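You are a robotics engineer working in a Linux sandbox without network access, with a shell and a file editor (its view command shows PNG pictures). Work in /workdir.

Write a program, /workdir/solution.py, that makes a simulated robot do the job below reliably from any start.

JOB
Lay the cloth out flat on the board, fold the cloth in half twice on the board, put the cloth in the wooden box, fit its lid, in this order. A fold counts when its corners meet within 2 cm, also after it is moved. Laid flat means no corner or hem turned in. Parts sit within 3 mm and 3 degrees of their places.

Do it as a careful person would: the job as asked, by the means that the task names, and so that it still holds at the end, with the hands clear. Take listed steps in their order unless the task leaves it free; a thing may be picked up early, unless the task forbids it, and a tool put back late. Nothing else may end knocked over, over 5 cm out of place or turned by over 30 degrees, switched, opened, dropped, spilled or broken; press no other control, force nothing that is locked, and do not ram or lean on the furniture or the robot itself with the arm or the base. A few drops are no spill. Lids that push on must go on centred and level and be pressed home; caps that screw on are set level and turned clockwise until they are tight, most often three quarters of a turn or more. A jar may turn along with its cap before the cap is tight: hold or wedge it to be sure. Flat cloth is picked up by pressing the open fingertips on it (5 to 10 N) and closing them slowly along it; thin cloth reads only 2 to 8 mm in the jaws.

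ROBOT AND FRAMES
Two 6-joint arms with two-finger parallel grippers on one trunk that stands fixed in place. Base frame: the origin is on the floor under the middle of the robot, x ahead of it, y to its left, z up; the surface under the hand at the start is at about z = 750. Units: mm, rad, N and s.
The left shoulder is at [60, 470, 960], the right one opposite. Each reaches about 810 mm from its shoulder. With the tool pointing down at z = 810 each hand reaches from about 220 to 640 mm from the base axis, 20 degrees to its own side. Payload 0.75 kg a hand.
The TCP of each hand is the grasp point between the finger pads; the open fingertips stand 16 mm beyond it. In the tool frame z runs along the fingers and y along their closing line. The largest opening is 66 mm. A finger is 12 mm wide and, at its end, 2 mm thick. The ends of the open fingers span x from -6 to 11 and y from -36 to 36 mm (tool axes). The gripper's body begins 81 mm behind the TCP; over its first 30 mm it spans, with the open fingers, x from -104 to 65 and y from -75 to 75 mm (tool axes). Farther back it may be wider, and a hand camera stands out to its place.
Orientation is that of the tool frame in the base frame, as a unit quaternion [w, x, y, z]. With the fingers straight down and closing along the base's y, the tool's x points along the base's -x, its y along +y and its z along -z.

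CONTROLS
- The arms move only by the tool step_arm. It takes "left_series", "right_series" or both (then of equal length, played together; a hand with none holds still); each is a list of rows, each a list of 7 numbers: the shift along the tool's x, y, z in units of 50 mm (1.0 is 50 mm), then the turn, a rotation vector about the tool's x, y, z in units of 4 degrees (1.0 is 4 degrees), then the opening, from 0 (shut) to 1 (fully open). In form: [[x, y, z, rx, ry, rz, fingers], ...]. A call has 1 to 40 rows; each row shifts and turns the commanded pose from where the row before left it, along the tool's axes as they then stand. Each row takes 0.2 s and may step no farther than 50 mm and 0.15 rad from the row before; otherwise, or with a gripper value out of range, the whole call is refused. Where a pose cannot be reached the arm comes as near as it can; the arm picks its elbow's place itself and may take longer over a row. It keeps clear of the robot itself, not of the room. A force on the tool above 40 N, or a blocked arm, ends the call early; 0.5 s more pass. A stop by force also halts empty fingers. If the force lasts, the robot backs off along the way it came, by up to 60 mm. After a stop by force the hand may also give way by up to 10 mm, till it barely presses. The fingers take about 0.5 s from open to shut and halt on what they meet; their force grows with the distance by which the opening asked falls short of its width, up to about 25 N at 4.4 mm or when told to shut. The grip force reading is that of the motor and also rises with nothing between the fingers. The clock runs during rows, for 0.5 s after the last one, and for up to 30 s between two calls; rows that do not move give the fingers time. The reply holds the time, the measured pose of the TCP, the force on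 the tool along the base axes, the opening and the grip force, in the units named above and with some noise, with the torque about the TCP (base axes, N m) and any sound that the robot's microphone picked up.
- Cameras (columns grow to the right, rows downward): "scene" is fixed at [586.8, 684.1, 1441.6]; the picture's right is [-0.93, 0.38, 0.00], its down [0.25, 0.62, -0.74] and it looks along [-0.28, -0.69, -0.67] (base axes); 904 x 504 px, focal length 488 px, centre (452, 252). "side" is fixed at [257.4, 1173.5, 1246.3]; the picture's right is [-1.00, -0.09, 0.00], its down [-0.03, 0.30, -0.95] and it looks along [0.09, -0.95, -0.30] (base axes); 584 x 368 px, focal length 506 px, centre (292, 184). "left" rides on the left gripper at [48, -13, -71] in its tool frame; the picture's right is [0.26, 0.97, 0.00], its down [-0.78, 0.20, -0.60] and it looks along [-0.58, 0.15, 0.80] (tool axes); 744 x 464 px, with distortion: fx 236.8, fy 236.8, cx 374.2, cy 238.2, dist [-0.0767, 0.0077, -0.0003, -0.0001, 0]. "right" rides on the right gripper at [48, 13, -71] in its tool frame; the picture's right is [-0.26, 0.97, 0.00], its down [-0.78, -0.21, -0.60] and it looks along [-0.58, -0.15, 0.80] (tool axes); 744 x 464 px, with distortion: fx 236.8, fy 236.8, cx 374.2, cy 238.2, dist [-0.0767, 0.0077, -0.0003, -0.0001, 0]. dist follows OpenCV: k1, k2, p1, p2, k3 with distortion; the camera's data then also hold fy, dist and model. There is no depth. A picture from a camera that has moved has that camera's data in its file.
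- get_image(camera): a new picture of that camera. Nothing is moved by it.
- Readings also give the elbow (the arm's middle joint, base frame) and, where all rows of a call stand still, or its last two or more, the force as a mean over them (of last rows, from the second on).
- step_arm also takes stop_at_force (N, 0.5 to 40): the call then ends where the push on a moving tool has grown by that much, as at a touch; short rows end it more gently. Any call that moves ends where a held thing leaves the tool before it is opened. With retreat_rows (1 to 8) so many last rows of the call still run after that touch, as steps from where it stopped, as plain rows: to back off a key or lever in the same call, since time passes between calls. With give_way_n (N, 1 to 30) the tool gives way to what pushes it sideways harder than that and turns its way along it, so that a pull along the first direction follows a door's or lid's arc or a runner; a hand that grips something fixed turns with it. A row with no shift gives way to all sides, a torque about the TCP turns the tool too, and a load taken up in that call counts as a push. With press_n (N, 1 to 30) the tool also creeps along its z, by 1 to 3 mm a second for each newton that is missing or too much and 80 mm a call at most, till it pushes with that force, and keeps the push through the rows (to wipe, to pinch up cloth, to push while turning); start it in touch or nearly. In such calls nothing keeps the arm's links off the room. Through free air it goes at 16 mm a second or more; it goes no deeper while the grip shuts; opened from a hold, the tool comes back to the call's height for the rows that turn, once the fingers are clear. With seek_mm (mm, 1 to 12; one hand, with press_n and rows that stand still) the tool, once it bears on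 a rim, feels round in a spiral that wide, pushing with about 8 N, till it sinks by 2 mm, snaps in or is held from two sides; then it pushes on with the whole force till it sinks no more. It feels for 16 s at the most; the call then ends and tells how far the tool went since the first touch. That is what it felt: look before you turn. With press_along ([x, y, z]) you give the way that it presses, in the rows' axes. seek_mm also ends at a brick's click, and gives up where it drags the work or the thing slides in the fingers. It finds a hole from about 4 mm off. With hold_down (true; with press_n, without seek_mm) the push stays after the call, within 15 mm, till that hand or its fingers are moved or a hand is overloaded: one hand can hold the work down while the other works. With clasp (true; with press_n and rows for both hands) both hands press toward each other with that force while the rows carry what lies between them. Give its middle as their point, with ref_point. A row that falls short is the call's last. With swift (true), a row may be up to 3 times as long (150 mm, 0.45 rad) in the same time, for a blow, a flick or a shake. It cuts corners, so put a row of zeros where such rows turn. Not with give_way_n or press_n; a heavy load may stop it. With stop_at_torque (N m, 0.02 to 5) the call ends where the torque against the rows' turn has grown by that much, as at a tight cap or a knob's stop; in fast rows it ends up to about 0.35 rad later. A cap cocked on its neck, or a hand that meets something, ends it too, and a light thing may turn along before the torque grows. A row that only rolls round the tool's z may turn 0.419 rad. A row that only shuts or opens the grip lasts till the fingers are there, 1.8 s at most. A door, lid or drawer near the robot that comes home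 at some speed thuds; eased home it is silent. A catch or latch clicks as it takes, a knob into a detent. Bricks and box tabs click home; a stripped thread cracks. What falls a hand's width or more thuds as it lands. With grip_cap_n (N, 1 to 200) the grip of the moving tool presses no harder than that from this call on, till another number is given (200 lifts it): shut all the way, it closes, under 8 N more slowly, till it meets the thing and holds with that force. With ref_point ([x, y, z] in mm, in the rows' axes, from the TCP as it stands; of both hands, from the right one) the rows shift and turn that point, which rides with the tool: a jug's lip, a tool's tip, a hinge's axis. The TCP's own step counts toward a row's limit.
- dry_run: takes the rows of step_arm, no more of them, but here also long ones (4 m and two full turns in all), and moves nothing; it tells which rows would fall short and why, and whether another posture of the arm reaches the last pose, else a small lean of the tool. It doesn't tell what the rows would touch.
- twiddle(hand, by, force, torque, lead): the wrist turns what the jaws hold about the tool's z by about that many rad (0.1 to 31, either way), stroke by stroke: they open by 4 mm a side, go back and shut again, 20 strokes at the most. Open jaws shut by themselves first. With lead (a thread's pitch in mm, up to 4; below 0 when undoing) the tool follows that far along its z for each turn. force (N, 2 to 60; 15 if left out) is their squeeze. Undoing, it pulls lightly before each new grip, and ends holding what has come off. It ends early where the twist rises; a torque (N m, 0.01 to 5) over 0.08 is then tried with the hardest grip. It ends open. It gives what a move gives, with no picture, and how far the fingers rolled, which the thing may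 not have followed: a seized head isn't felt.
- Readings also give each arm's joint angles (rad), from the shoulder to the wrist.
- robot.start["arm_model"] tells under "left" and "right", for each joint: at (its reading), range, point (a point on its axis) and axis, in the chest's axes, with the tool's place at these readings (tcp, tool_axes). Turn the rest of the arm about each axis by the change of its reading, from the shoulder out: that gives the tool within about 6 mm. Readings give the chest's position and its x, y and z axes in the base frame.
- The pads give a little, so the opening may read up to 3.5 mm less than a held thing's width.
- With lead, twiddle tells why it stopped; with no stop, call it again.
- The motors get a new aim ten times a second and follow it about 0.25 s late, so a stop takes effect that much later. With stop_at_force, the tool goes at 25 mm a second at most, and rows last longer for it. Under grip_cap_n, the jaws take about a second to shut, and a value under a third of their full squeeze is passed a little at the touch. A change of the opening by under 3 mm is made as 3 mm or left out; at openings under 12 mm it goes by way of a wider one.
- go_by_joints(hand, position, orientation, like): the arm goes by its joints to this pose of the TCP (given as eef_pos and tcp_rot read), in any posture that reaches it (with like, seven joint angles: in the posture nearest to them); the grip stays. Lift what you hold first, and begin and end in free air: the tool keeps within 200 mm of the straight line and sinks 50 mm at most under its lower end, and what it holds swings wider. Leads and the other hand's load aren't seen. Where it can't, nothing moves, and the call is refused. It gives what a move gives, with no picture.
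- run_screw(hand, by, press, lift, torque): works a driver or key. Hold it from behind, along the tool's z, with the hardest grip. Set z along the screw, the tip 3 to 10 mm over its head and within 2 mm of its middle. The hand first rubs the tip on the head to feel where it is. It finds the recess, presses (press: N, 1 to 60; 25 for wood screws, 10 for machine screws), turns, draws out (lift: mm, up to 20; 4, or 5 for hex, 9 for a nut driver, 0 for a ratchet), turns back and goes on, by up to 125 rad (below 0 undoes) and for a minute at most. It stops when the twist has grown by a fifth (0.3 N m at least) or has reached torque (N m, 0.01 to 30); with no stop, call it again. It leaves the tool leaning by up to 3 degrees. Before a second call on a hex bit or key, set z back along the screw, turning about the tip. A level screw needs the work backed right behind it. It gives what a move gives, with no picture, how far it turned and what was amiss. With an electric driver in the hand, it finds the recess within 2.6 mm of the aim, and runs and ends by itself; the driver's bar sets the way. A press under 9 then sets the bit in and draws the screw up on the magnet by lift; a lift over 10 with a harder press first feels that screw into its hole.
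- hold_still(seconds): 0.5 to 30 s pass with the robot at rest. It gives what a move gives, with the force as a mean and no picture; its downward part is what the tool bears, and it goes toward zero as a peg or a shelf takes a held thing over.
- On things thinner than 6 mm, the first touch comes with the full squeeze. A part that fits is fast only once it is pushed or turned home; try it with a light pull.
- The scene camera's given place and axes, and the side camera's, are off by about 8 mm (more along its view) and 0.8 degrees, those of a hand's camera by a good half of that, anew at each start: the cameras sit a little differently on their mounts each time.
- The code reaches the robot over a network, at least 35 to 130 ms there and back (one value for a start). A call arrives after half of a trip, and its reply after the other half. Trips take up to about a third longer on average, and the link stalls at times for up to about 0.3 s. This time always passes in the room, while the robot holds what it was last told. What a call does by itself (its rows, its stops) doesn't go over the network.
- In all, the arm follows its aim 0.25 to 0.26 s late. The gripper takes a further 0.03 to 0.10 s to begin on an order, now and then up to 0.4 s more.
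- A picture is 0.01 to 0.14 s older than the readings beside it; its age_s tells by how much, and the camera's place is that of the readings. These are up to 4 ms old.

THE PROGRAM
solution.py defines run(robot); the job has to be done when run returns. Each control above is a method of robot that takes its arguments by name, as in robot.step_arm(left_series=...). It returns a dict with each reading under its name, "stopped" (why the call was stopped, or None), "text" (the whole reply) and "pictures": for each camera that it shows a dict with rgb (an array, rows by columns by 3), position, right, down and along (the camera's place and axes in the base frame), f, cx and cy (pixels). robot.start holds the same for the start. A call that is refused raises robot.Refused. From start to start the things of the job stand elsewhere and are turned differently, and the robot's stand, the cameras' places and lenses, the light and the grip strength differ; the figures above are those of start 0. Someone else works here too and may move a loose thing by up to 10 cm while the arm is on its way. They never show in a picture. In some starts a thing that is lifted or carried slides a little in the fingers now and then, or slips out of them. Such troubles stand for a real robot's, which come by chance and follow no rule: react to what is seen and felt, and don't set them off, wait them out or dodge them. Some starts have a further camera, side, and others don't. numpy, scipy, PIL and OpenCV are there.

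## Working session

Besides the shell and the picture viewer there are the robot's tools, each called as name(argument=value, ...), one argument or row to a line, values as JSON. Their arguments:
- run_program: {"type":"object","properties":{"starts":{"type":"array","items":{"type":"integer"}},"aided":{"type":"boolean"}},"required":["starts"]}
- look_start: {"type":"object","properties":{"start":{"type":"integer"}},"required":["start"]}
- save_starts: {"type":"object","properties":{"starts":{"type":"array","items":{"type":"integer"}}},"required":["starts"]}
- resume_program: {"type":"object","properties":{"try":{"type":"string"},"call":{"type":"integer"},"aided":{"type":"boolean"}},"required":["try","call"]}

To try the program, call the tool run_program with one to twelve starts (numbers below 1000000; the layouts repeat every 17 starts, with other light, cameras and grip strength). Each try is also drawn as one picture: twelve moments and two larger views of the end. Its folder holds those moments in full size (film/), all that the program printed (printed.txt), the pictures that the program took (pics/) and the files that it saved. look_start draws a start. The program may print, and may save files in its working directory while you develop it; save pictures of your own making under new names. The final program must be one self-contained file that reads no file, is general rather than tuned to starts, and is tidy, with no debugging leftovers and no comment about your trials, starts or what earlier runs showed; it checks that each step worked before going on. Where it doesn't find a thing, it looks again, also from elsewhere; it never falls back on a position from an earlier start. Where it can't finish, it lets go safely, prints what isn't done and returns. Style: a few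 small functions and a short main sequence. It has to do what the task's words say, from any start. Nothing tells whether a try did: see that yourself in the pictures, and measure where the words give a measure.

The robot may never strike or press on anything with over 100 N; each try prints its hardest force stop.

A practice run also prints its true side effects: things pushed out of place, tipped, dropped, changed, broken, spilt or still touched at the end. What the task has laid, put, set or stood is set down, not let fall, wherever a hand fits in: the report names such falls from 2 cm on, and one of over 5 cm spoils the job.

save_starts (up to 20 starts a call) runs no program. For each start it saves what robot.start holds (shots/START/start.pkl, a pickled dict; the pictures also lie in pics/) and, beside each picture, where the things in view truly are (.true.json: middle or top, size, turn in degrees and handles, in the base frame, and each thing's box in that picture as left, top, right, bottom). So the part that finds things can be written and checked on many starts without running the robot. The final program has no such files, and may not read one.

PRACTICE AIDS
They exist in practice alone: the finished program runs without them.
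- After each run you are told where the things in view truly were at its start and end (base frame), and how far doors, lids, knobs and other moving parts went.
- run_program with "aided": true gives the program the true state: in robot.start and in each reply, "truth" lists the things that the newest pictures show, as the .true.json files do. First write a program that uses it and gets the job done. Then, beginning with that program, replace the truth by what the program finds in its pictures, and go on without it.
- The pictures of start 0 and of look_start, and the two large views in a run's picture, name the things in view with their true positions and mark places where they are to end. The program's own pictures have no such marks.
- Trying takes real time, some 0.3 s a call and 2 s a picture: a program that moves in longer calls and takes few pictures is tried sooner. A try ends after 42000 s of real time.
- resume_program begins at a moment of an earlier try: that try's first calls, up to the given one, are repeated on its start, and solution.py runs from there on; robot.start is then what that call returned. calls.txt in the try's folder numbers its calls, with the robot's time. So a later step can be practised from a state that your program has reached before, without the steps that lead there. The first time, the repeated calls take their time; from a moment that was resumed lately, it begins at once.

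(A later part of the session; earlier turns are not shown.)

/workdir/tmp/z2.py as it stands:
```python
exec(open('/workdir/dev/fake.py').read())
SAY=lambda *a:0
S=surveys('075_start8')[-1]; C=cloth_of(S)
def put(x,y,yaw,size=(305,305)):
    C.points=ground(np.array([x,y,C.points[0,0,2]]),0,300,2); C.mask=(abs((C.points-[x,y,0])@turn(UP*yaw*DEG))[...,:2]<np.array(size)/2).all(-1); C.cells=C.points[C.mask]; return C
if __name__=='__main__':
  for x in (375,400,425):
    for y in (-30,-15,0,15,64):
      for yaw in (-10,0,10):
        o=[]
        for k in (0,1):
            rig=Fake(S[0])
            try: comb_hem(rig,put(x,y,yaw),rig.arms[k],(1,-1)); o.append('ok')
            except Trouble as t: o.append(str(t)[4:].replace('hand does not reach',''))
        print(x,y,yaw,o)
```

```bash
cd /workdir && cat src/f_cloth.py
```

```text
# ---------------------------------------------------------------- spreading the cloth

def work_place(rig, ahead=32, aside=28):
    """A place at most so far from the middle of the board, drawn toward where both hands reach best."""
    toward = (np.array([420.0, 0, 0]) - rig.board.centre) @ turn(UP * rig.board.yaw)
    return place_on(rig.board, np.clip(toward[0], -ahead, ahead), np.clip(toward[1], -aside, aside))


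def open_place(rig):
    """A place for the open cloth where the hands have room on both sides of it."""
    return np.array([400.0, max(rig.board.centre[1] + 65, 0), rig.board.centre[2]])


def apart(holds):
    """Whether two hands at these poses keep off each other."""
    (first, first_rot, _), (second, second_rot, _) = holds.values()
    way = heading(bearing(second - first))
    body = np.vstack([Arm.BODY, [(side * 45, 0, -HAND) for side in (1, -1)]])
    return (body @ first_rot.T @ way).max() - (body @ second_rot.T @ way).min() + 20 < length(second - first)


def within_reach(hold):
    if not hold:
        raise Trouble("a hand does not reach the place that it needs")
    return hold


def on_ground(board, hold):
    """A hold, tilted where only one of its fingers comes down on the board."""
    span = hold.opening * 66
    first, second = off_centre(board, hold.tip + np.outer((-.5, .5), hold.rot[:, 1] * span)) > BOARD / 2
    return Step(hold.tip, hold.rot @ turn(X * (int(second) - int(first)) * BOARD_HEIGHT / span), hold.opening)


def pinch(rig, holds, force=7, slides=None):
    """Press the open fingertips down and close them slowly on the cloth. Gives where they were pressed."""
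    holds = {arm: within_reach(hold) for arm, hold in holds.items()}
    rig.park([arm for arm in rig.arms if arm not in holds and not arm.holding])
    rig.move({arm: [arm.step_to(hold.tip + UP * 110, *hold[1:])] for arm, hold in holds.items()}, tries=1)
    pressed = {}
    for tilt in (0, 1.5 * DEG, -1.5 * DEG):
        rig.move({arm: [Step(hold.tip + UP * up, on_ground(rig.board, hold).rot @ turn(X * tilt)) for up in (50, 20, 7)]
                  for arm, hold in holds.items()}, 130)
        rig.press(holds, force, [1.0] * 8)
        rig.feel_board(holds)
        pressed.update({arm: Step(arm.goal.tip, hold.rot) for arm, hold in holds.items()})
        widest = max(hold.opening for hold in holds.values())
        stopped = rig.press(holds, force, [*np.arange(widest - .06, .17, -.06), 0.0, 0.0], slides, grip_cap_n=22)
        for squeeze in (23, 24):
            if stopped or min(arm.squeeze for arm in holds) < 12:
                stopped = rig.press(holds, min(force, 8), [0.0] * 3, grip_cap_n=squeeze)
        holds = {arm: Step(*hold[:2], min(hold.opening + .12, 1)) for arm, hold in holds.items() if not arm.holding}
        if not holds:
            return pressed
        rig.move({arm: [arm.step_to(arm.goal.tip + UP * 30, hold.rot), Step(opening=hold.opening)]
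                  for arm, hold in holds.items()})
    raise Trouble("the fingers did not catch the cloth")


def unpinch(rig, holds, slides=None):
    """Open the fingers while they press down, which draws the pinched ridge flat."""
    rig.press(holds, 3, [0.0] * 6 + [*np.linspace(.2, .6, 7)], slides)


def let_go(rig):
    """Lower what hangs in the hands to the board, and open them."""
    loaded = {arm: arm.goal for arm in rig.arms if arm.holding}
    if any(step.tip[2] > rig.board.centre[2] + 65 for step in loaded.values()):
        middle = np.mean([step.tip for step in loaded.values()], 0)
        ends = {arm: Step(work_place(rig) + np.clip(step.tip - middle, -140, 140) * (X + Y), step.rot)
                for arm, step in loaded.items()}
        with suppress(Trouble):
            rig.park([arm for arm in rig.arms if arm not in loaded])
            rig.carry({arm: rig.rise(arm) for arm in loaded}, shifted(ends, UP * 150), shifted(ends, UP * 20))
    rig.grip(rig.arms, 1.0)


def slide_cloth(rig, cloth, goal, angle=0.0):
    """Press on the cloth with both hands, and slide it to goal, square to the board or turned on by an angle."""
    def ends(share, up):
        lead, yaw = min(share * 2.5, 1), mix(start.yaw, rig.board.yaw + angle, share)
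        return {arm: Step(start.centre + shift * lead + turn(UP * yaw) @ [0, arm.side * (108 + 10 * lead), up],
                          pointing(yaw + facing, lean * DEG))
                for arm, facing, lean in zip(rig.arms, (-QUARTER, 0), (5, 20))}

    start = Square(*cloth.frame()[:2])
    shift = goal - start.centre
    shift += shift * min((6 if angle else 16) / length(shift), 1)
    SAY('DO turn' if angle else 'DO slide', shift.round(), round((start.yaw - rig.board.yaw) / DEG))
    rig.move({arm: [arm.step_to(*step[:2], 1.0)] for arm, step in ends(0, 110).items()})
    rig.carry(ends(0, 16), speed=130)
    rig.press(ends(0, 0), 6, [1.0] * 10)
    rig.carry(*(ends(share, 2) for share in (.2, .4, .6, .8, 1)), speed=60, press_n=6)


def push(rig, pushes, opening=1.0):
    """Press each hand on the cloth at its place, and slide it by its shift."""
    holds = {arm: within_reach(arm.level_step(place, -arm.side * QUARTER, opening, 30, 30))
             for arm, (place, _) in pushes.items()}
    rig.move({arm: [arm.step_to(hold.tip + UP * up, *hold[1:]) for up in (80, 25, 10)] for arm, hold in holds.items()})
    rig.press(holds, 5, [opening] * 8)
    goals = {arm: arm.goal.tip + shift for arm, (_, shift) in pushes.items()}
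    for _ in range(3):
        rests = {arm: (goal - arm.goal.tip) * (X + Y) for arm, goal in goals.items()}
        if any(rests[arm] @ shift > 2.5 * length(shift) for arm, (_, shift) in pushes.items()):
            rows = int(max(map(length, rests.values())) / 10) + 3
            rig.press(holds, 5, [opening] * rows, {arm: rest / rows for arm, rest in rests.items()})


def lay_down(rig, ends, way, drop):
    """Trail the hanging cloth onto the board along way, till the hands are at ends."""
    path = [shifted(ends, (UP * up - way * back) * drop) for back, up in (
        (1.2, 1.1), (1.18, 1.0), (.97, .88), (.54, .54), (.28, .18), (.17, .04), (0, 0))]
    rig.carry(path[0])
    rig.carry(*path[1:], speed=160)


def tip_hold(arm, tip):
    """A pose with the fingers astride a tip, or as nearly so as the arm reaches; or None."""
    place = tip.place + heading(tip.inward) * P['depth']
    outward = bearing(place - arm.shoulder)
    facing = outward + wrap(tip.inward - outward, np.pi)
    return arm.level_step(place, facing, 1.0, 20) or arm.level_step(place, facing, .8, 90)


def corner_hold(arm, corner, way):
    """A pose with both fingers on a corner, closing along the hem that runs most nearly this way; or None."""
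    other, hem = sorted((heading(corner.inward + sign * QUARTER / 2) for sign in (1, -1)), key=way.dot)
    tip = corner.place + hem * 32 + other * 17
    outward = bearing(tip - arm.shoulder) / 2
    return arm.level_step(tip, outward + wrap(bearing(other) - outward, np.pi), .68, 20)


def turned_hold(arm, hold, tip, angle):
    """A level pose at tip, turned from hold by this angle as far as the wrist allows."""
    yaw = bearing(hold.rot[:, 1]) - QUARTER
    outward = bearing(tip - arm.shoulder)
    yaw = outward + np.clip(wrap(yaw - outward) + wrap(angle), -2.2, 2.2)
    return arm.level_step(tip, yaw, None, 30) or Step(tip, pointing(yaw))


def fetch(rig, place):
    """Bring the cloth from a place on the right back to the board. Gives where it then lies."""
    holds = {rig.right: rig.right.level_step(place, bearing(place - rig.right.shoulder), .7, 40)}
    pinch(rig, holds, 8)
    rig.carry(shifted(holds, UP * 350))
    let_go(rig)
    return work_place(rig)


def shake_out(rig, cloth):
    """Hang the cloth from the left hand and lay it down lengthwise. Gives where it then lies."""
    hold = next(filter(None, (tip_hold(rig.left, tip) for tip in cloth.tips())), None)
    if not hold:
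        return fetch(rig, cloth.cells[length(cloth.cells - work_place(rig)).argsort()[len(cloth.cells) // 10]])
    end = Step(np.array([370.0, -90.0, rig.board.centre[2] + 10]), pointing(-60 * DEG))
    pinch(rig, {rig.left: hold})
    rig.carry({rig.left: Step(hold.tip + UP * 330, hold.rot)})
    lay_down(rig, {rig.left: end}, -Y, 410)
    SAY('DO shake')
    rig.grip([rig.left], 1.0)
    return end.tip + Y * 190


def best_pair(rig, cloth, used):
    """The tips that are likeliest to be the ends of one hem, one for each hand and not both just used."""
    def rating(pair):
        span = length(pair[0].place - pair[1].place)
        again = all(length((used - tip.place)[:, :2]).min() < 65 for tip in pair)
        handy = np.interp(span, (140, 250, 330, 350), (0, 1, 1, .3))
        handy *= abs(pair[0].place - pair[1].place)[1] / span + 3
        return pair[0].merit * pair[1].merit * handy / (1 + 9 * again)

    for pair in sorted(filter(rating, combinations(cloth.tips(), 2)), key=rating, reverse=True)[:8]:
        for left, right in sorted(permutations(pair), key=lambda order: order[1].place[1]):
            holds = {rig.left: tip_hold(rig.left, left), rig.right: tip_hold(rig.right, right)}
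            if left.place[1] > right.place[1] - 80 and all(holds.values()) and apart(holds):
                return {rig.left: left, rig.right: right}
    return None


def draw_taut(rig, holds, span):
    """Draw the hands apart, high over the table, till the cloth holds them back. Gives its length between them."""
    for span in np.arange(min(span - 12, 260), 440, 18):
        rig.carry({arm: Step(open_place(rig) + Y * arm.side * span / 2 + UP * 330, hold.rot)
                   for arm, hold in holds.items()})
        reached = length(rig.left.pose()[0] - rig.right.pose()[0])
        if reached < span - 12:
            break
    return reached - 13


def stretch_out(rig, cloth, pair):
    """Hang the cloth by two tips, draw it taut and lay it down. Gives where it then lies."""
    def ends(span):
        middle = open_place(rig) + way * 137 + Y * max(span / 2 - 190, 0) + UP * 8
        return {arm: turned_hold(arm, hold, middle + Y * arm.side * span / 2,
                                 bearing(-way - Y * arm.side) - pair[arm].inward) for arm, hold in holds.items()}

    holds = {arm: tip_hold(arm, tip) for arm, tip in pair.items()}
    left, right = (hold.tip for hold in holds.values())
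    way = X * np.sign(np.cross(left - right, cloth.cells.mean(0) - right)[2])
    pinch(rig, holds)
    rig.carry(shifted(holds, UP * 200))
    span = draw_taut(rig, ends(CLOTH - 25), length(left - right))
    lay_down(rig, ends(span), way, np.interp(span, (300, 400), (285, 215)))
    SAY('DO stretch', int(span), [arm.width for arm in holds], int(way[0]))
    rig.grip(holds, 1.0)
    return open_place(rig)


def hem_holds(rig, corners):
    """Holds on two of these corners that end one hem, and the length that it lacks; or None."""
    def rating(pair):
        return -sum(corner.merit + .02 * abs(np.cos(corner.inward)) for corner in pair)

    for left, right in sorted(permutations(corners, 2), key=rating):
        hem = left.place - right.place
        way, angles = hem / length(hem), wrap(np.array([right.inward, left.inward + np.pi]) - bearing(hem))
        if 265 < length(hem) < 335 and way[1] > .5 and angles.prod() < 0 and abs(abs(angles) - .8).max() < .45:
            holds = {rig.left: corner_hold(rig.left, left, -way), rig.right: corner_hold(rig.right, right, way)}
            if all(holds.values()) and apart(holds):
                return holds, CLOTH - length(hem)
    return None


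def take_hem(rig, holds, lack, middle):
    """Pinch and lift both ends of a hem. Gives the poses that will hold it stretched across middle."""
    left, right = (hold.tip for hold in holds.values())
    along, across = bearing(left - right), rig.board.yaw + QUARTER
    pinch(rig, holds, slides={arm: -2 * arm.side * heading(along) for arm in holds})
    span = length(rig.left.goal.tip - rig.right.goal.tip) + lack - 6
    SAY('DO hem', [(a.width, rig.robot.nearest(a.goal.tip)[:2]) for a in holds], round(lack), round(span))
    rig.carry(shifted(holds, UP * 200 + (work_place(rig) - mix(left, right, .5)) / 2))
    return {arm: turned_hold(arm, hold, middle + heading(across) * arm.side * span / 2, across - along)
            for arm, hold in holds.items()}


def release_hem(rig, ends):
    """Set the hands down inward, so that the corners trail outward, and draw the hem flat."""
    outward = {arm: arm.side * heading(rig.board.yaw + QUARTER) for arm in ends}
    rig.move({arm: [Step(end.tip - outward[arm] * inward + UP * up, end.rot) for inward, up in ((-2, 12), (17, 7))]
              for arm, end in ends.items()}, 40)
    unpinch(rig, ends, {arm: outward[arm] * 6.8 for arm in ends})


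def lay_flat(rig, cloth, holds, lack):
    """Hang the cloth by both ends of a hem and trail it onto the board. Gives where it then lies."""
    left, right = (hold.tip for hold in holds.values())
    way = heading(rig.board.yaw) * np.sign(np.cross(left - right, cloth.cells.mean(0) - right)[2])
    ends = take_hem(rig, holds, lack, work_place(rig) - X * 6 + way * 138)
    lay_down(rig, shifted(ends, UP * 20), way, 275)
    release_hem(rig, ends)
    return work_place(rig)


class Hem:
    """A side hem, pinched up by the other hand so that the hand on its side can get it between its fingers."""

    def __init__(self, rig, cloth, arm, middle, inset):
        self.rig, self.arm, self.holder, self.inset = rig, arm, rig.arms[arm is rig.left], inset
        self.way, self.out = cloth.axes() * [[1], [arm.side]]
        self.place = middle + self.out * cloth.at(cloth.mask, middle + np.arange(220)[:, None] * self.out).sum()
        self.hold = self.holder.level_step(self.place - self.out * inset, bearing(self.out), .66, 10, 6)
        pinch(rig, {self.holder: self.hold})

    def held(self, along, up):
        return self.holder.step_to(self.place - self.out * (self.inset + 3) + self.way * along + UP * up,
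                                   pointing(bearing(self.out), 40 * DEG))

    def jaws(self, along, inside, up, roll, opening, slant=0):
        """The pose with the lower fingertip there. The hand is rolled and slanted ahead by so many degrees."""
        rot = sideways(self.arm, bearing(self.way) + slant * DEG * self.arm.side, 54, roll)
        lower = self.place - self.out * inside + self.way * along + UP * up
        return self.arm.step_to(*over_finger(lower, rot, opening))

    def enter(self, end, inside, slant):
        """Lift the hem, reach under it and gather its far (end 1) or near (end -1) part between the fingers."""
        rig, arm, holder, jaws = self.rig, self.arm, self.holder, self.jaws
        rig.move({holder: [self.held(0, 58)]})
        rig.move({arm: [jaws(10 * end, -40, up, 40 * end, .8) for up in (100, 25)]})
        rig.move({arm: [jaws(10 * end, -25, 9, 40 * end, .8), Step(), jaws(10 * end, inside - 10, 7, 40 * end, .8)]}, 80)
        rig.move({holder: [self.held(0, 46), self.held(0, 34)],
                  arm: [jaws(30 * end, inside - 4, 12, 25 * end, .55, slant * end / 2),
                        jaws(50 * end, inside, 16, 10 * end, .2, slant * end)]}, 60)


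def sideways(arm, yaw, lean, roll=0):
    """A hand pointing across yaw from its own side, one finger above the other, and rolled forward; in degrees."""
    return pointing(yaw - arm.side * QUARTER, lean * DEG) @ turn(-UP * arm.side * (90 + roll) * DEG)


def over_finger(lower, rot, opening):
    """The step that brings the lower fingertip to this place."""
    return Step(lower + rot[:, 1] * np.sign(rot[2, 1]) * opening * 33, rot, opening)


def comb_hem(rig, cloth, arm, ends):
    """Draw these ends of a side hem through the nearly shut fingers, which opens corners that are turned in."""
    hem = Hem(rig, cloth, arm, cloth.frame()[0], 19)
    SAY('DO comb', arm.name[0], ends, hem.holder.width)
    for end in ends:
        hem.enter(end, 44, 9)
        rig.move({arm: [Step(opening=P['gap']), Step(), Step()]}, grip_cap_n=200)
        SAY('bit', arm.width, arm.squeeze)
        if arm.squeeze < 8:
            rig.move({hem.holder: [hem.held(-end * back, 25) for back in (5, 20, 35)],
                      arm: [hem.jaws(end * along, inside, 14, 0, P['gap'], end * slant)
                            for along, inside, slant in P['path']]}, 60)
        rig.move({arm: [Step(opening=.5), arm.step_to(arm.goal.tip + hem.out * 86 + UP * 70, arm.goal.rot)]})
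    rig.move({hem.holder: [Step(hem.hold.tip + UP * 10, hem.hold.rot)]}, 100)
    unpinch(rig, {hem.holder: hem.hold})


def stretch_hem(rig, cloth, side):
    """Press on both ends of the far, left, near or right hem (side 0 to 3), and draw its pleats out."""
    corners = cloth.outer_corners()
    first, second = corners[[(0, 3), (0, 1), (1, 2), (2, 3)][side], :]
    way, lack = heading(bearing(first - second)), CLOTH + 6 - length(first - second)
    inward = np.cross(UP, way) * np.sign(np.cross(UP, way) @ (corners.mean(0) - first))
    SAY('DO pull', side, round(lack))
    push(rig, {arm: (corner + inward * 24 - way * arm.side * 42, way * arm.side * lack / 2)
               for arm, corner in zip(rig.arms, (first, second))}, .1)


def turned_in(cloth):
    """For each outer corner of the open cloth, whether it is blunt or one of its hems is short."""
    short = cloth.sides() < CLOTH - 15
    return (length(cloth.cells - cloth.outer_corners()[:, None]).min(1) > 9) | short | np.roll(short, -1)


def lies_flat(cloth):
    """Whether the cloth is a full square with four sharp corners."""
    SAY('flat?', round(cloth.share, 2), *([cloth.sides().round(), length(cloth.cells - cloth.outer_corners()[:, None]).min(1).round()] if cloth.share > .7 else []))
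    return cloth.share > .95 and not turned_in(cloth).any()


def attempt(rig, action, cloth, *arguments):
    """Try an action on the cloth. Gives the cloth as it then lies."""
    with recovering(rig):
        action(rig, cloth, *arguments)
    cloth = find_cloth(rig, cloth.cells.mean(0))
    rig.robot.t and lies_flat(cloth)
    return cloth


def bring(rig, cloth, goal, slack):
    """Slide the cloth till it lies square to the board, within slack of goal. Gives it as it then lies."""
    for _ in range(3):
        middle, yaw, _ = cloth.frame()
        if length(goal - middle) > slack or abs(yaw - rig.board.yaw) > slack / 2 * DEG:
            cloth = attempt(rig, slide_cloth, cloth, goal)
    return cloth


def tidy(rig, cloth):
    """Comb out the corners that are turned in, and stretch the hems. Gives the cloth as it then lies."""
    for arm, corners, side in ((rig.right, [3, 2], 3), (rig.left, [0, 1], 1)):
        if turned_in(cloth)[corners].any():
            goal = open_place(rig)
            goal[1] = goal[1] if arm is rig.right else np.clip(cloth.frame()[0][1], work_place(rig)[1], -10)
            cloth = bring(rig, cloth, goal, 22)
            cloth = attempt(rig, comb_hem, cloth, arm, np.array([1, -1])[turned_in(cloth)[corners]])
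            cloth = attempt(rig, stretch_hem, cloth, side)
    for side in range(4):
        if cloth.sides()[side] < CLOTH - 10:
            cloth = attempt(rig, stretch_hem, cloth, side)
    return cloth


def spread(rig):
    """Shake, stretch and comb the cloth till it lies flat on the board."""
    place, used, shares = place_on(rig.board, 0, 300), np.zeros((1, 3)), []
    for _ in range(P['rounds']):
        with recovering(rig):
            cloth = find_cloth(rig, place)
            place, shares = cloth.cells.mean(0), [*shares, cloth.share]
            for again in range(4):
                if rig.robot.t > P['until']: raise SystemError
                if cloth.share > NEARLY_OPEN and not lies_flat(cloth):
                    if again:
                        cloth = attempt(rig, slide_cloth, bring(rig, cloth, work_place(rig), 50), work_place(rig), QUARTER)
                    cloth = tidy(rig, cloth)
            if lies_flat(cloth):
                cloth = bring(rig, cloth, work_place(rig, 25, 25), 14)
                if lies_flat(cloth) and off_centre(rig.board, cloth.outer_corners()).max() < BOARD / 2 - 4:
                    return cloth
                continue
            stuck = len(shares) > 4 and max(shares[-3:]) < min(max(shares[:-3]) + .05, NEARLY_OPEN)
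            hem, pair = hem_holds(rig, cloth.square_corners()), best_pair(rig, cloth, used)
            if stuck or np.ptp(cloth.cells, axis=0).max() < 240 or not (hem or pair):
                place, shares = shake_out(rig, cloth), []
            else:
                place = lay_flat(rig, cloth, *hem) if hem else stretch_out(rig, cloth, pair)
        used = np.array([arm.goal.tip for arm in rig.arms])
    raise Trouble("the cloth does not come to lie flat")


@contextmanager
def recovering(rig):
    """Report trouble, let go safely and carry on."""
    try:
        yield
    except (Trouble, rig.robot.Refused) as trouble:
        SAY('TROUBLE', [arm.width for arm in rig.arms])
        print(trouble)
        with suppress(Trouble, rig.robot.Refused):
            let_go(rig)
```

```bash
cd /workdir && cat src/g_fold.py src/h_box.py src/i_main.py; cat dev/e20.py dev/e35.py mk.py; cat dev/spy.py
```

```text
# ---------------------------------------------------------------- folding

def take_at_edge(rig, corner, pusher, overhang):
    """Push the near left corner out over the edge of the board, and take it by its faces with the left hand."""
    def jaws(inside, up, opening, lean=60):
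        return over_finger(edge - across * inside + UP * up, sideways(arm, rig.board.yaw, lean), opening)

    arm, (way, across, _) = rig.left, turn(UP * rig.board.yaw).T
    lack = BOARD / 2 + overhang - (corner - rig.board.centre) @ across
    edge = corner + way * 50 + across * (lack - overhang)
    SAY('lack', round(lack))
    push(rig, {pusher: (edge - across * (45 + max(lack, 0)), across * lack)})
    rig.move({arm: [rig.rise(arm), jaws(-50, 70, 1.0)]})
    rig.move({arm: [jaws(-38, up, 1.0) for up in (20, -2)]}, 100)
    rig.press({arm: arm.goal}, 2, [1.0] * 6)
    rig.press({arm: arm.goal}, 2, [1.0] * 8, {arm: -across * 5})
    rig.robot.both(('at edge', arm.pose()[0] - jaws(0, -6, 1.0).tip), [arm])
    rig.move({arm: [jaws(0, 4, 1.0), jaws(1, 10, .9), jaws(2, 12, .6, 57), jaws(3, 14, .15, 54)]}, 50)
    shut_on_cloth(rig, arm)


def shut_on_cloth(rig, arm):
    rig.move({arm: [Step(opening=0.0), Step(), Step()]}, grip_cap_n=10)
    rig.robot.both(('gripped', arm.width), [arm])
    if not arm.holding:
        raise Trouble(f"the {arm.name} hand missed its corner")


def take_from_hem(rig, cloth):
    """Take the near right corner by its faces with the right hand, while the left one holds its hem up."""
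    (left, right), (way, across) = rig.arms, cloth.axes()
    hem = Hem(rig, cloth, right, cloth.outer_corners()[2] + way * P['d'] + across * 60, 32)
    hem.place += way * 25
    hem.enter(-1, P['inside'], 0)
    shut_on_cloth(rig, right)
    rig.move({left: [Step(hem.hold.tip + UP * 10 - way * 10, hem.hold.rot)],
              right: [hem.jaws(-85, P['inside'], 14, 0, 0.0)]}, 80)
    unpinch(rig, {left: hem.hold})
    rig.move({left: [rig.rise(left)], right: [hem.jaws(-105, P['inside'] + 15, 14, 0, 0.0)]})


def held_corner(rig, arm, view):
    """How far the corner in these fingers lies to their side and behind their tips, as the other hand sees it."""
    tip, rot = arm.pose()
    plane = ground(np.zeros(3), 0, 80, 1)[..., (1, 2, 0)]
    pale = Cloth.pale(view, view.colours(view.pixels(tip + plane @ rot.T)), rig.board)
    pale = ndimage.binary_fill_holes(ndimage.binary_opening(pale, np.ones((5, 5))))
    finger = plane[ndimage.binary_closing(pale, np.ones((1, 31))) & ~pale & (length(plane) < 22)]
    if not len(finger):
        raise Trouble(f"the corner in the {arm.name} hand is not in view")
    end = finger[finger[:, 2] > finger[:, 2].max() - 4].mean(0)
    SAY('held', (plane[pale][(plane[pale] @ (X - UP)).argmax()] - end)[::2].round(), end[::2].round(), rig.robot.in_hand(arm))
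    return (plane[pale][(plane[pale] @ (X - UP)).argmax()] - end)[::2]


def lower_corner(rig, arm, way):
    """The far corner of the cloth's lower half, as the hand sees it that carries the upper half."""
    part = Cloth([rig.look(arm)], arm.goal.tip + way * 110, rig.board, 100)
    SAY('lower', rig.robot.nearest(part.corner(way, np.cross(UP, way) * arm.side))[:2])
    return part.corner(way, np.cross(UP, way) * arm.side)


def carry_over(rig, held, follow=lambda step, roll: {}):
    """Roll the hands over with the corners that they hold, to just above the far corners. Gives their last poses."""
    def poses(places, on, up, roll):
        steps = {arm: Step(place + way * on + UP * up, sideways(arm, yaw, 54 + 24 * np.sin(roll * DEG) ** 2, roll))
                 for arm, place in places.items()}
        return {**steps, **follow(steps[rig.left], roll)}

    yaw, (way, across, _) = rig.board.yaw, turn(UP * rig.board.yaw).T
    span = CLOTH - 10 + sum(ahead for _, ahead in held.values())
    places = {arm: rig.left.goal.tip - UP * 18 - across * span * (arm is rig.right) for arm in held}
    rig.carry(*(poses(places, *point) for point in (
        (0, 55, 25), (5, 105, 55), (15, 135, 85), (75, 110, 120), (115, 80, 165))), speed=120)
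    rig.robot.both('top')
    places = {arm: lower_corner(rig, arm, way) - way * aside + across * arm.side * ahead
              for arm, (aside, ahead) in held.items()}
    rig.carry(poses(places, -20, 45, 175), poses(places, -6, 22, 180), speed=100)
    return {arm: poses(places, 0, 15, 180)[arm] for arm in held}


def set_corners_down(rig, ends):
    """Open the fingers a little at these poses, and draw them out to the side."""
    rig.move({arm: [end] for arm, end in ends.items()}, 40)
    rig.robot.both(('laid', [arm.pose()[0] - end.tip for arm, end in ends.items()]))
    rig.move({arm: [Step(end.tip - end.rot[:, 1] * 5 * arm.side, end.rot, .2), Step(), Step()]
              for arm, end in ends.items()}, grip_cap_n=200)
    rig.move({arm: [arm.step_to(end.tip - heading(bearing(end.rot[:, 2])) * out + UP * up, end.rot)
                    for out, up in ((25, 2), (50, 12), (55, 70))] for arm, end in ends.items()}, 60)


def first_fold(rig, cloth):
    """Take both near corners by their faces, and carry them over to the far ones."""
    left, right = rig.arms
    goal = place_on(rig.board, 0, max(75, -55 - rig.board.centre[1]))
    take_from_hem(rig, bring(rig, cloth, np.r_[425, goal[1:]], 12))
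    rig.move({left: [lookout(left, right.goal.tip + Y * 90, .6), Step()]})
    view, (way, across, _) = rig.look(left), turn(UP * rig.board.yaw).T
    held = {right: held_corner(rig, right, view)}
    rig.move({left: [lookout(left, right.goal.tip + Y * 270, .6), Step()]})
    take_at_edge(rig, Cloth([rig.look(left)], right.goal.tip + Y * 270, rig.board, 120).corner(-way, across), left, 18)
    held[left] = held_corner(rig, left, rig.look(right))
    set_corners_down(rig, carry_over(rig, held))


def turn_strip(rig, cloth):
    """Turn the strip so that its hems lie along the left edge of the board, and press its fold flat."""
    goal = place_on(rig.board, np.clip(418 - place_on(rig.board, 0, 170)[0], -25, 45), 125)
    cloth = attempt(rig, slide_cloth, cloth, np.minimum(goal, (415, 40, np.inf)), QUARTER)
    near, far = cloth.outer_corners()[2:] + Y * 6
    holds = filter(None, (rig.right.level_step(mix(near, far, share), bearing(far - near) + QUARTER, 1.0)
                          for share in (.135, .237, .446, .554, .763, .865)))
    rig.move({rig.right: [Step(hold.tip + UP * up, *hold[1:]) for hold in holds for up in (45, 15, -9, -9, 45)]}, 150)
    push(rig, {rig.right: (cloth.frame()[0], goal - cloth.frame()[0])})
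    return goal


def second_fold(rig, cloth):
    """Carry the near end of the strip over to its far end."""
    def follow(step, roll):
        return {right: Step(step.tip + across * span + UP * roll / 12 + way * (lead * np.cos(roll * DEG) - roll / 7), hold.rot)}

    (left, right), (way, across) = rig.arms, cloth.axes()
    take_at_edge(rig, cloth.outer_corners()[1], right, 22)
    rig.move({right: [rig.rise(right), lookout(right, left.goal.tip - across * 30, .55), Step()]})
    view = rig.look(right)
    held = {left: held_corner(rig, left, view)}
    corner = Cloth([view], left.goal.tip, rig.board, 170).corner(-way, -across)
    hold = right.level_step(corner + way * 18 + across * 20, bearing(across), .72, 20, 30)
    pinch(rig, {right: hold}, 10, {right: 2 * way})
    lead, span = np.array([way, across]) @ (right.goal.tip - left.goal.tip)
    ends = carry_over(rig, held, follow)
    rig.grip([right], 1.0)
    rig.move({right: [right.step_to(right.goal.tip + way * on + UP * up, hold.rot, opening) for on, up, opening in (
        (0, 35, 1.0), (-30, 35, .1), (-30, -18, .1), (20, -19, .1), (55, -21, .1), (35, 25, .1))]}, 80)
    set_corners_down(rig, ends)


# ---------------------------------------------------------------- box and lid

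def spot_wood(view, board):
    """The rough places of the box and of the lid, which is the one with a dark knob."""
    def free(points):
        return np.all([off_centre(square, points) > size / 2 for square, size in zip(squares, (BOARD, BOX))], 0)

    def knob(square):
        red = view.colours(view.pixels(ground(square.centre + UP * 20, 0, 40, 2)))[..., 0]
        return ndimage.black_tophat(ndimage.uniform_filter(red, 5), 25)[10:-10, 10:-10].max() / np.median(red)

    squares = [board]
    for _ in range(2):
        squares.append(find_square(view, place_on(board, 40, -380, LID_HEIGHT - BOARD_HEIGHT), 380, BOX, free)[1])
    box, lid = sorted(squares[1:], key=knob)
    return Square(box.centre + UP * (BOX_HEIGHT - LID_HEIGHT), box.yaw), lid


def fit_slab(views, rough, height, spread, least):
    """The top of the box or the lid, fitted to at least so many points of its outline in these views."""
    def square(x):
        return Square(rough.centre + x[:3] * (spread, spread, 2), wrap(rough.yaw, QUARTER) + x[3] * 5 * DEG)

    x, agreeing = fit_outlines(lambda x: [(view, *slab_outline(square(x), BOX, height, view.place)) for view in views],
                               4, (45, 25, 10, 4))
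    SAY('fit', x.round(1), agreeing, square(x).centre, round(square(x).yaw / DEG, 1))
    if agreeing < least:
        raise Trouble("the box or its lid is not where it was seen")
    return square(x)


def look_down(rig, centre):
    """Pictures of centre from above, with the right hand turned three ways."""
    arm, views = rig.right, []
    for yaw in (60, 0, -60):
        rig.move({arm: [rig.rise(arm), arm.step_to(centre, pointing(yaw * DEG), 1.0, 230), Step()]})
        views.append(rig.look(arm))
    return views


def find_box_and_lid(rig):
    """Spot both with the scene camera, or else with the hand's, and measure them from nearby."""
    rig.park(rig.arms)
    for left in (None, -380, -480, -280):
        if left:
            rig.move({rig.right: [rig.right.step_to(place_on(rig.board, 40, left), pointing(QUARTER), 1.0, 380)]})
        box, lid = spot_wood(rig.look(rig.right) if left else rig.scene(), rig.board)
        try:
            return [fit_slab(look_down(rig, rough.centre), rough, height, 25, 70)
                    for rough, height in ((box, BOX_HEIGHT), (lid, LID_PLATE))]
        except Trouble as trouble:
            print(trouble)
    raise Trouble("the box and its lid are not in view")


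def stow(rig, cloth, box):
    """Hang the folded cloth by its four corners and lay it into the box. Gives the box."""
    def above_floor(across, up):
        tip = place_on(box, across, across, up - BOX_DEPTH)
        return {arm: Step(tip, turn(UP * wrap(box.yaw + QUARTER / 2 - yaw)) @ holds[arm].rot)}

    arm, yaw = rig.right, cloth.frame()[1] + QUARTER / 2
    holds = {arm: arm.level_step(cloth.outer_corners()[0] - heading(yaw) * 25, yaw, 1.0)}
    pinch(rig, holds, 6)
    rig.robot.both(('pinched', arm.width), [arm])
    rig.carry(shifted(holds, UP * 100 - heading(yaw) * 20), shifted(holds, UP * 255 - heading(yaw) * 100), speed=100)
    rig.carry(above_floor(-60, 255), speed=150)
    box = fit_slab([rig.look(arm), rig.scene()], box, BOX_HEIGHT, 25, 15)
    rig.carry(*(above_floor(*point) for point in ((-70, 240), (-40, 190), (10, 115), (60, 40), (62, 16))), speed=80)
    rig.grip(holds, .4)
    rig.carry(above_floor(62, 80))
    return box


def take_lid(rig, lid):
    """Grip the knob with the fingertips on the lid."""
    arm, outward = rig.right, bearing(lid.centre - rig.right.shoulder)
    hold = within_reach(arm.level_step(lid.centre, outward + wrap(lid.yaw + QUARTER / 2 - outward, QUARTER), 1.0, 40))
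    rig.move({arm: [rig.rise(arm), *(arm.step_to(hold.tip + UP * up, hold.rot, 1.0) for up in (130, 60))]})
    if length(fit_slab([rig.look(arm)], lid, LID_PLATE, 25, 8).centre - lid.centre) > 7:
        raise Trouble("the lid has moved")
    rig.carry({arm: Step(hold.tip + UP * 9, hold.rot)}, speed=100)
    grip_knob(rig)


def grip_knob(rig):
    rig.press({rig.right: rig.right.goal}, 3, [1.0] * 6 + [.8, .6, .5, .42, .34, 0.0, 0.0], grip_cap_n=200)
    if abs(rig.right.width - KNOB) > 4:
        raise Trouble("the fingers missed the knob")


def put_lid_on(rig, box, lid):
    """Take the lid, see how it sits in the hand, and press it home. If it stays too high, lay it back."""
    def too_high():
        SAY('lid at', arm.goal.tip - home[arm].tip, round(arm.goal.tip[2] - taken[arm].tip[2], 1))
        return arm.goal.tip[2] - taken[arm].tip[2] > BOX_HEIGHT - LID_PLATE + 3.5

    arm = rig.right
    take_lid(rig, lid)
    taken = {arm: arm.goal}
    rig.carry(shifted(taken, UP * 90), speed=100)
    tip, rot = arm.pose()
    held = fit_slab([rig.look(arm)], Square(lid.centre + tip - taken[arm].tip, lid.yaw), LID_PLATE, 3, 0)
    swing = turn(UP * wrap(box.yaw - held.yaw, QUARTER))
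    home = {arm: Step(box.centre + UP * LID_PLATE + swing @ (tip - held.centre), swing @ rot)}
    rig.carry(shifted(home, UP * 55), speed=120)
    rig.carry(shifted(home, UP * 14), speed=60)
    rig.press(home, 10, [0.0] * 12)
    if too_high():
        rig.press(home, 15, [0.0] * 5, seek_mm=6)
    rig.press(home, 26, [0.0] * 4 + [1.0] * 8)
    rig.press(home, 3, [1.0] * 8)
    if too_high():
        grip_knob(rig)
        rig.carry(shifted(home, UP * 55), shifted(taken, UP * 90), shifted(taken, UP * 4), speed=100)
        raise Trouble("the lid did not go home")


# ---------------------------------------------------------------- the job

def check_fold(rig, place, depth, width):
    """Look at the folded cloth. Where its sides show that the corners do not meet, undo the fold."""
    cloth = find_cloth(rig, place)
    excess = cloth.sides() - (width, depth, width, depth)
    SAY('check', depth, width, excess.round(), round(cloth.share, 2), rig.robot.offsets())
    if excess.max() > 22 or excess.min() < -25:
        fetch(rig, cloth.cells.mean(0))
        raise Trouble("the fold is not true")
    return cloth


def fold_twice(rig, cloth):
    """Fold the flat cloth to a strip, and the strip to a square. Gives where that then lies."""
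    first_fold(rig, cloth)
    place = turn_strip(rig, check_fold(rig, work_place(rig), CLOTH / 2, CLOTH))
    second_fold(rig, check_fold(rig, place, CLOTH, CLOTH / 2))
    place, goal = find_cloth(rig, place).frame()[0], work_place(rig, 60, 0) - (30, 60, 0)
    SAY('folded', rig.robot.offsets())
    push(rig, place, goal - place)
    return goal


def pack_cloth(rig):
    for _ in range(P['tries']):
        with recovering(rig):
            place = fold_twice(rig, spread(rig))
            box, _ = find_box_and_lid(rig)
            box = stow(rig, check_fold(rig, place, CLOTH / 2, CLOTH / 2), box)
            cloth = Cloth(look_down(rig, box.centre), box.centre, rig.board, 200)
            SAY('in box', round(cloth.share, 2), off_centre(box, cloth.cells).max().round(), cloth.sides().round(), rig.robot.offsets())
            return
    raise Trouble("the cloth could not be folded and put away")


def close_box(rig):
    for _ in range(3):
        with recovering(rig):
            return put_lid_on(rig, *find_box_and_lid(rig))
    raise Trouble("the lid is not on")


def main(rig):
    calibrate(rig)
    pack_cloth(rig)
    close_box(rig)
    rig.park(rig.arms)
P={'rounds':18,'tries':2}
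def run(robot):
    spy=Spy(robot); rig=attach(spy,Rig(spy))
    try: main(rig)
    except Exception: import traceback; spy.say(traceback.format_exc()[-700:])
    print(' '*3000)
P={'op':.7}
def run(robot):
    spy=Spy(robot); rig=attach(spy,Rig(spy))
    try:
        cloth=find_cloth(rig,work_place(rig)); spy.say('start')
        ridge_fold(rig,cloth)
        cloth=find_cloth(rig,work_place(rig)); spy.say('end',cloth.frame(0),cloth.outer_corners(0))
    except Exception: import traceback; spy.say(traceback.format_exc()[-300:])
    print(' '*3000)
#!/usr/bin/env python3
"""mk.py exp.py [try call]: src/*.py + spy + exp -> solution.py (state of the calibration taken from that try)"""
import sys,glob,pickle,py_compile,os
os.chdir('/workdir')
def views(d):
    f=open(f'/workdir/runs/{d}/views.pkl','rb')
    while True:
        try: yield pickle.load(f)
        except EOFError: return
if __name__=='__main__':
    st=next(views(sys.argv[2]))['state'] if len(sys.argv)>2 else None
    open('solution.py','w').write(''.join(open(f).read() for f in sorted(glob.glob('src/*.py')))+f'\nSTATE={st!r}\nCALL0={sys.argv[3] if st else 0}\n'+open('dev/spy.py').read()+''.join(open(f).read() for f in sys.argv[1].split('+')))
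    py_compile.compile('solution.py',doraise=True); os.system('date')
import pickle, time, sys
np.set_printoptions(precision=1, suppress=True, linewidth=220)
class Spy:
    """dev wrapper: logs each call"""
    def __init__(s,robot):
        s.r=robot; s.Refused=robot.Refused; s.start=dict(robot.start); s.T={}; s.n=CALL0; s.t0=time.time(); s.rig=None; s.log=open('log.txt','w'); s.pk=open('views.pkl','wb'); s.t=0; s.marks={}
        s.start['pictures']=dict(s.start.get('pictures',{})); s.note(s.start)
        for h in ('left','right'):
            if h not in s.start['pictures']: s.start['pictures'][h]=s.get_image(camera=h)['pictures'][h]
    def note(s,r):
        for t in r.get('truth',[]): s.T[t['name']]=t
    def where(s):
        f=sys._getframe(2); o=[]
        while f and f.f_code.co_name!='run':
            if f.f_code.co_name not in('move','picture','<listcomp>','<dictcomp>','call','main','pack_cloth','fold_twice','close_box'): o.append(f.f_code.co_name)
            f=f.f_back
        return '/'.join(o[::-1])
    def cloth(s):
        t=s.T.get('cloth'); return f"{np.array(t['own_corners']).astype(int).tolist()} open={t['lies_open']} top={t['top_z']}" if t else ''
    def corners(s): return np.array(s.T['cloth']['own_corners'])
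    def state(s):
        g=s.rig; return dict(err={a.name:a.error.tolist() for a in (g.left,g.right)},mount={a.name:[m.tolist() for m in a.mount] for a in (g.left,g.right)},scene=g.scene_error.tolist(),board=g.board and [g.board.centre.tolist(),float(g.board.yaw)],arms=[a.name for a in g.arms])
    def get_image(s,camera):
        r=s.r.get_image(camera=camera); s.n+=1; s.note(r); w=s.where(); print(s.n,'pic',camera,w,file=s.log,flush=True)
        if s.rig and s.rig.board:
            p=dict(r['pictures'][camera]); p['rgb']=cv2.imencode('.jpg',p['rgb'],[1,97,cv2.IMWRITE_JPEG_SAMPLING_FACTOR,cv2.IMWRITE_JPEG_SAMPLING_FACTOR_444])[1]
            pickle.dump(dict(n=s.n,cam=camera,where=w,pic=p,q={a.name:a.joints for a in (s.rig.left,s.rig.right)},w={a.name:a.width for a in (s.rig.left,s.rig.right)},T=dict(s.T),state=s.state()),s.pk); s.pk.flush()
        return r
    def __getattr__(s,name):
        def call(**k):
            r=getattr(s.r,name)(**k); s.n+=1; s.note(r); s.t=r.get('time_s',s.t); o=f"{s.n} {name if name!='step_arm' else ''} {s.where()} t={s.t} {r.get('stopped') or ''}"
            for a in (s.rig.left,s.rig.right):
                if (a.name+'_series' in k or k.get('hand')==a.name) and name!='dry_run':
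                    a.read(r); o+=f"\n     {a.name[0]} {a.pose()[0]} e={a.pose()[0]-a.goal.tip} F={r[a.name+'_force']} w={a.width} g={a.squeeze} lean={np.arcsin(-a.pose()[1][2,0])/DEG:.0f} tilt={np.arcsin(a.pose()[1][2,1])/DEG:.1f} face={wrap(bearing(a.pose()[1][:,1])-QUARTER)/DEG:.0f}"
            x=[l for l in r.get('text','').split('\n') if l.strip() and not l.startswith(('left_','right_','time_s','chest','truth','stopped','left joints','right joints','stops so'))]
            if x: o+='\n     TEXT '+' | '.join(x)[:300]
            d=s.gap()
            if d<45: o+=f'\n     NEAR {d:.0f}'
            c=s.cloth()
            if c!=s.marks.get('c'): o+='\n     cloth '+c; s.marks['c']=c
            for x in r:
                if 'sound' in x or 'heard' in x: o+=f'\n     {x} {r[x]}'
            print(o,file=s.log,flush=True); return r
        return call
    def gap(s):
        P=[]
        for a in (s.rig.left,s.rig.right):
            t,R=a.pose(); w=t-R[:,2]*HAND; e=a.shoulder+turn(UP*a.joints[0])@turn(Y*a.joints[1])@UPPER_ARM
            P.append(np.vstack([t+Arm.BODY@R.T,np.linspace(t,w,6),np.linspace(w,e,8)]))
        return length(P[0][:,None]-P[1]).min()
    def nearest(s,p):
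        c=s.corners()+s.rig.board.centre-s.T['board']['top']; return (p-c[length(c-p).argmin()]).round()
    def in_hand(s,a):
        c=s.corners()+s.rig.board.centre-s.T['board']['top']; t,R=a.pose(); return ((c[length(c-t)<120]-t)@R).astype(int).tolist()
    def offsets(s):
        c=s.corners(); return 'OFF '+str(sorted(int(length(a-b)) for a,b in combinations(c,2) if length(a-b)<150))
    def both(s,tag,only=None):
        A=only or [a for a in s.rig.arms if a.pose()[0][1]<500]
        for a in A: s.rig.look(a)
        if only: return s.say(*tag)
        s.rig.scene(); s.say(tag,[(a.width,a.pose()[0].round()) for a in A])
    def inspect(s,cloth):
        rig=s.rig; mid,yaw,size=cloth.frame(rig.board.yaw); C=cloth.outer_corners(rig.board.yaw)
        def over(arm,p,face,H=230):
            rot=pointing(face,-4*DEG); return arm.step_to(p+UP*H-rot@arm.mount[0],rot,1.0)
        def shots(P):
            rig.park([a for a in rig.arms if a not in P]); rig.move({a:[p,Step()] for a,p in P.items()}); [rig.look(a) for a in P]
        with suppress(Trouble):
            if size.min()>250:
                for l,r in ((0,3),(1,2)): shots({rig.left:over(rig.left,C[l],yaw-QUARTER),rig.right:over(rig.right,C[r],yaw+QUARTER)})
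            elif size[1]>250: shots({rig.left:over(rig.left,C[1],yaw-QUARTER),rig.right:over(rig.right,C[2],yaw+QUARTER)})
            elif size[0]>250:
                for k in (2,3): shots({rig.right:over(rig.right,C[k],yaw+QUARTER)})
            else:
                shots({rig.right:rig.right.step_to(C[3]-heading(yaw+1.3)*25+UP*35,pointing(yaw+1.3,40*DEG),1.0)})
    def say(s,*a):
        print(f'#{s.n} t={s.t} real={time.time()-s.t0:.0f}',*a,s.cloth(),flush=True); print('##',*a,file=s.log,flush=True)
def attach(spy,rig):
    spy.rig=rig; globals()["SAY"]=spy.say
    if STATE and spy.start['time_s']>0:
        for a in (rig.left,rig.right):
            a.error=np.array(STATE['err'][a.name]); a.mount=tuple(np.array(m) for m in STATE['mount'][a.name]); a.goal=Step(*a.pose()); a.opening=0.0 if a.squeeze>2 else min(1.,a.width/66)
        rig.scene_error=np.array(STATE['scene']); rig.board=Square(np.array(STATE['board'][0]),STATE['board'][1]); rig.arms=[a for a in rig.arms if a.name in STATE['arms']]
    return rig
```

```bash
cd /workdir && cat dev/fake.py tmp/z4.py; cat pz pt
```

```text
"""kinematic stand-in for the rig"""
exec(open('/workdir/dev/off.py').read())
import traceback
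SAY=print
class Bot:
    Refused=KeyError; t=1
    def both(s,*a): pass
    def inspect(s,*a): pass
    def say(s,*a): print(*a)
    def nearest(s,p): return np.zeros(3)
    def corners(s): return np.zeros((4,3))
class Fake(Rig):
    def __init__(s,v):
        s.robot=Bot(); s.arms=s.left,s.right=[arm_of(v,n) for n in('left','right')]; s.board=board_of(v)
        for a in s.arms: a.goal=Step(*a.pose()); a.opening=1.; a.squeeze=20; a.width=66; a.planned=a.aim=a.joints
    def move(s,paths,speed=220,tries=3,**k):
        for a,steps in paths.items():
            for st in steps:
                if st.opening is not None: a.opening=st.opening; a.squeeze=1
                if st.tip is not None:
                    if not a.reaches(*st[:2]): print('  UNREACHED',a.name,st.tip,traceback.extract_stack()[-2].name)
                    a.goal=st; a.joints=a.solve(*st[:2])
    def press(s,holds,force,openings,slide=0,**k):
        for a in holds: a.opening=openings[-1]; a.width=3.; a.squeeze=20
    def feel_board(s,arms): pass
import sys,json; __name__='x'
exec(open('/workdir/tmp/z2.py').read())
class V0: place=np.array([300.,0,1000])
Bot.in_hand=Bot.offsets=lambda *a:0
class Fake2(Fake):
    def look(s,a): return V0
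    def scene(s): return V0
grip_knob=lambda r:0; Cloth=lambda *a:C; held_corner=lambda *a:(25,-25); fit_slab=lambda v,r,*a:r
for n in range(17):
    if n==4: n=21
    f=glob.glob(f'/workdir/shots/{n}/pics/*scene.true.json')[0]; T=json.load(open(f)); T={t['name']:t for t in (T if isinstance(T,list) else T['things'])}
    g=lambda t:t['yaw']*DEG
    rig=Fake2(S[0]); z=rig.board.centre[2]; B=rig.board=Square(np.array([*T['board']['top'][:2],z]),wrap(g(T['board']),QUARTER)); print(n,B.centre[:2],round(B.yaw/DEG),end=' ')
    w=work_place(rig); yaw=B.yaw/DEG
    find_cloth=lambda r,p:put(*p[:2],yaw,(322,157))
    box=Square(place_on(B,-91,-350,39),B.yaw); lid=Square(np.array([*T['wooden lid']['centre'][:2],z+8]),wrap(g(T['wooden lid']),QUARTER))
    def two():
        p=turn_strip(rig,put(w[0]-20,w[1],yaw,(157,320))); take_corners(rig,find_cloth(0,p)); second_fold(rig,put(p[0]-25,p[1]+9,yaw,(272,160)))
        goal=work_place(rig,60,0)-(30,60,0); push(rig,p+(30,15,0),Y); stow(rig,put(*goal[:2],yaw,(160,160)),box)
    for f in (lambda:first_fold(rig,put(*w[:2],yaw,(315,315))),two,lambda:put_lid_on(rig,box,lid)):
        try: f()
        except Trouble as t:
            if 'knob' not in str(t): print(t,[x.name+':'+x.line[:40] for x in traceback.extract_tb(t.__traceback__)[2:-1]],end=' ')
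    print()
#!/usr/bin/env python3
# pz RUN [starts]: compact course of the whole job
import sys,glob,re
for d in sorted(glob.glob(f'/workdir/runs/{sys.argv[1]}_*'),key=lambda d:int(d.split('start')[1])):
    if len(sys.argv)>2 and d.split('start')[1] not in sys.argv[2].split(','): continue
    o=[];t=0
    for l in open(d+'/printed.txt'):
        m=re.match(r'#(\d+) t=(\d+)\S* real=\d+ (.*)',l)
        if not m:
            if l.strip() and not l.startswith(' '): o.append('!'+l.strip()[:40].replace(' ','_'))
            continue
        n,t,s=m.groups(); s=re.sub(r' ?\[\[[^a-z]*\]\] open=.*','',s) if not s.startswith('held') else re.sub(r'\]\] \[\[.*','',s)
        s=re.sub(r'np.float64|array|[(),]|\.(?=\D|$)|\.0\b','',s); s=re.sub(r'\[ +','[',re.sub(r' +\]',']',re.sub(' +',' ',s)))
        if s.startswith('flat?'): o.append(str(round(100*float(s.split()[1]))))
        elif s.startswith('DO comb'): o.append('c'+s[8])
        elif s.startswith('DO'): o.append(s.split()[1][:2].upper())
        elif s.startswith('check'): o.append(f'\n   #{n} chk '+s.split(' ',3)[3])
        elif s.startswith(('fit','hung','at edge','TROUBLE')): pass
        else: o.append('| '+s)
    print(d.split('start')[1]+':',*o,f't={t}')
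#!/bin/bash
# pt: printed + picture list of the newest try
d=$(ls -d runs/${1:-*}* | tail -1); grep -v '^ *$' $d/printed.txt | sed -e 's/array//g' -e 's/ real=[0-9]*//' -e 's/ t=[0-9.]*//' -e 's/\.\([],]\)/\1/g' -e 's/[()]//g' -e 's/, */,/g' -e 's/  */ /g'| grep -E "${2:-.}" | cut -c1-220; grep ' pic ' $d/log.txt | awk '{printf "%s%s ",substr($3,1,1),$1}'; date
```

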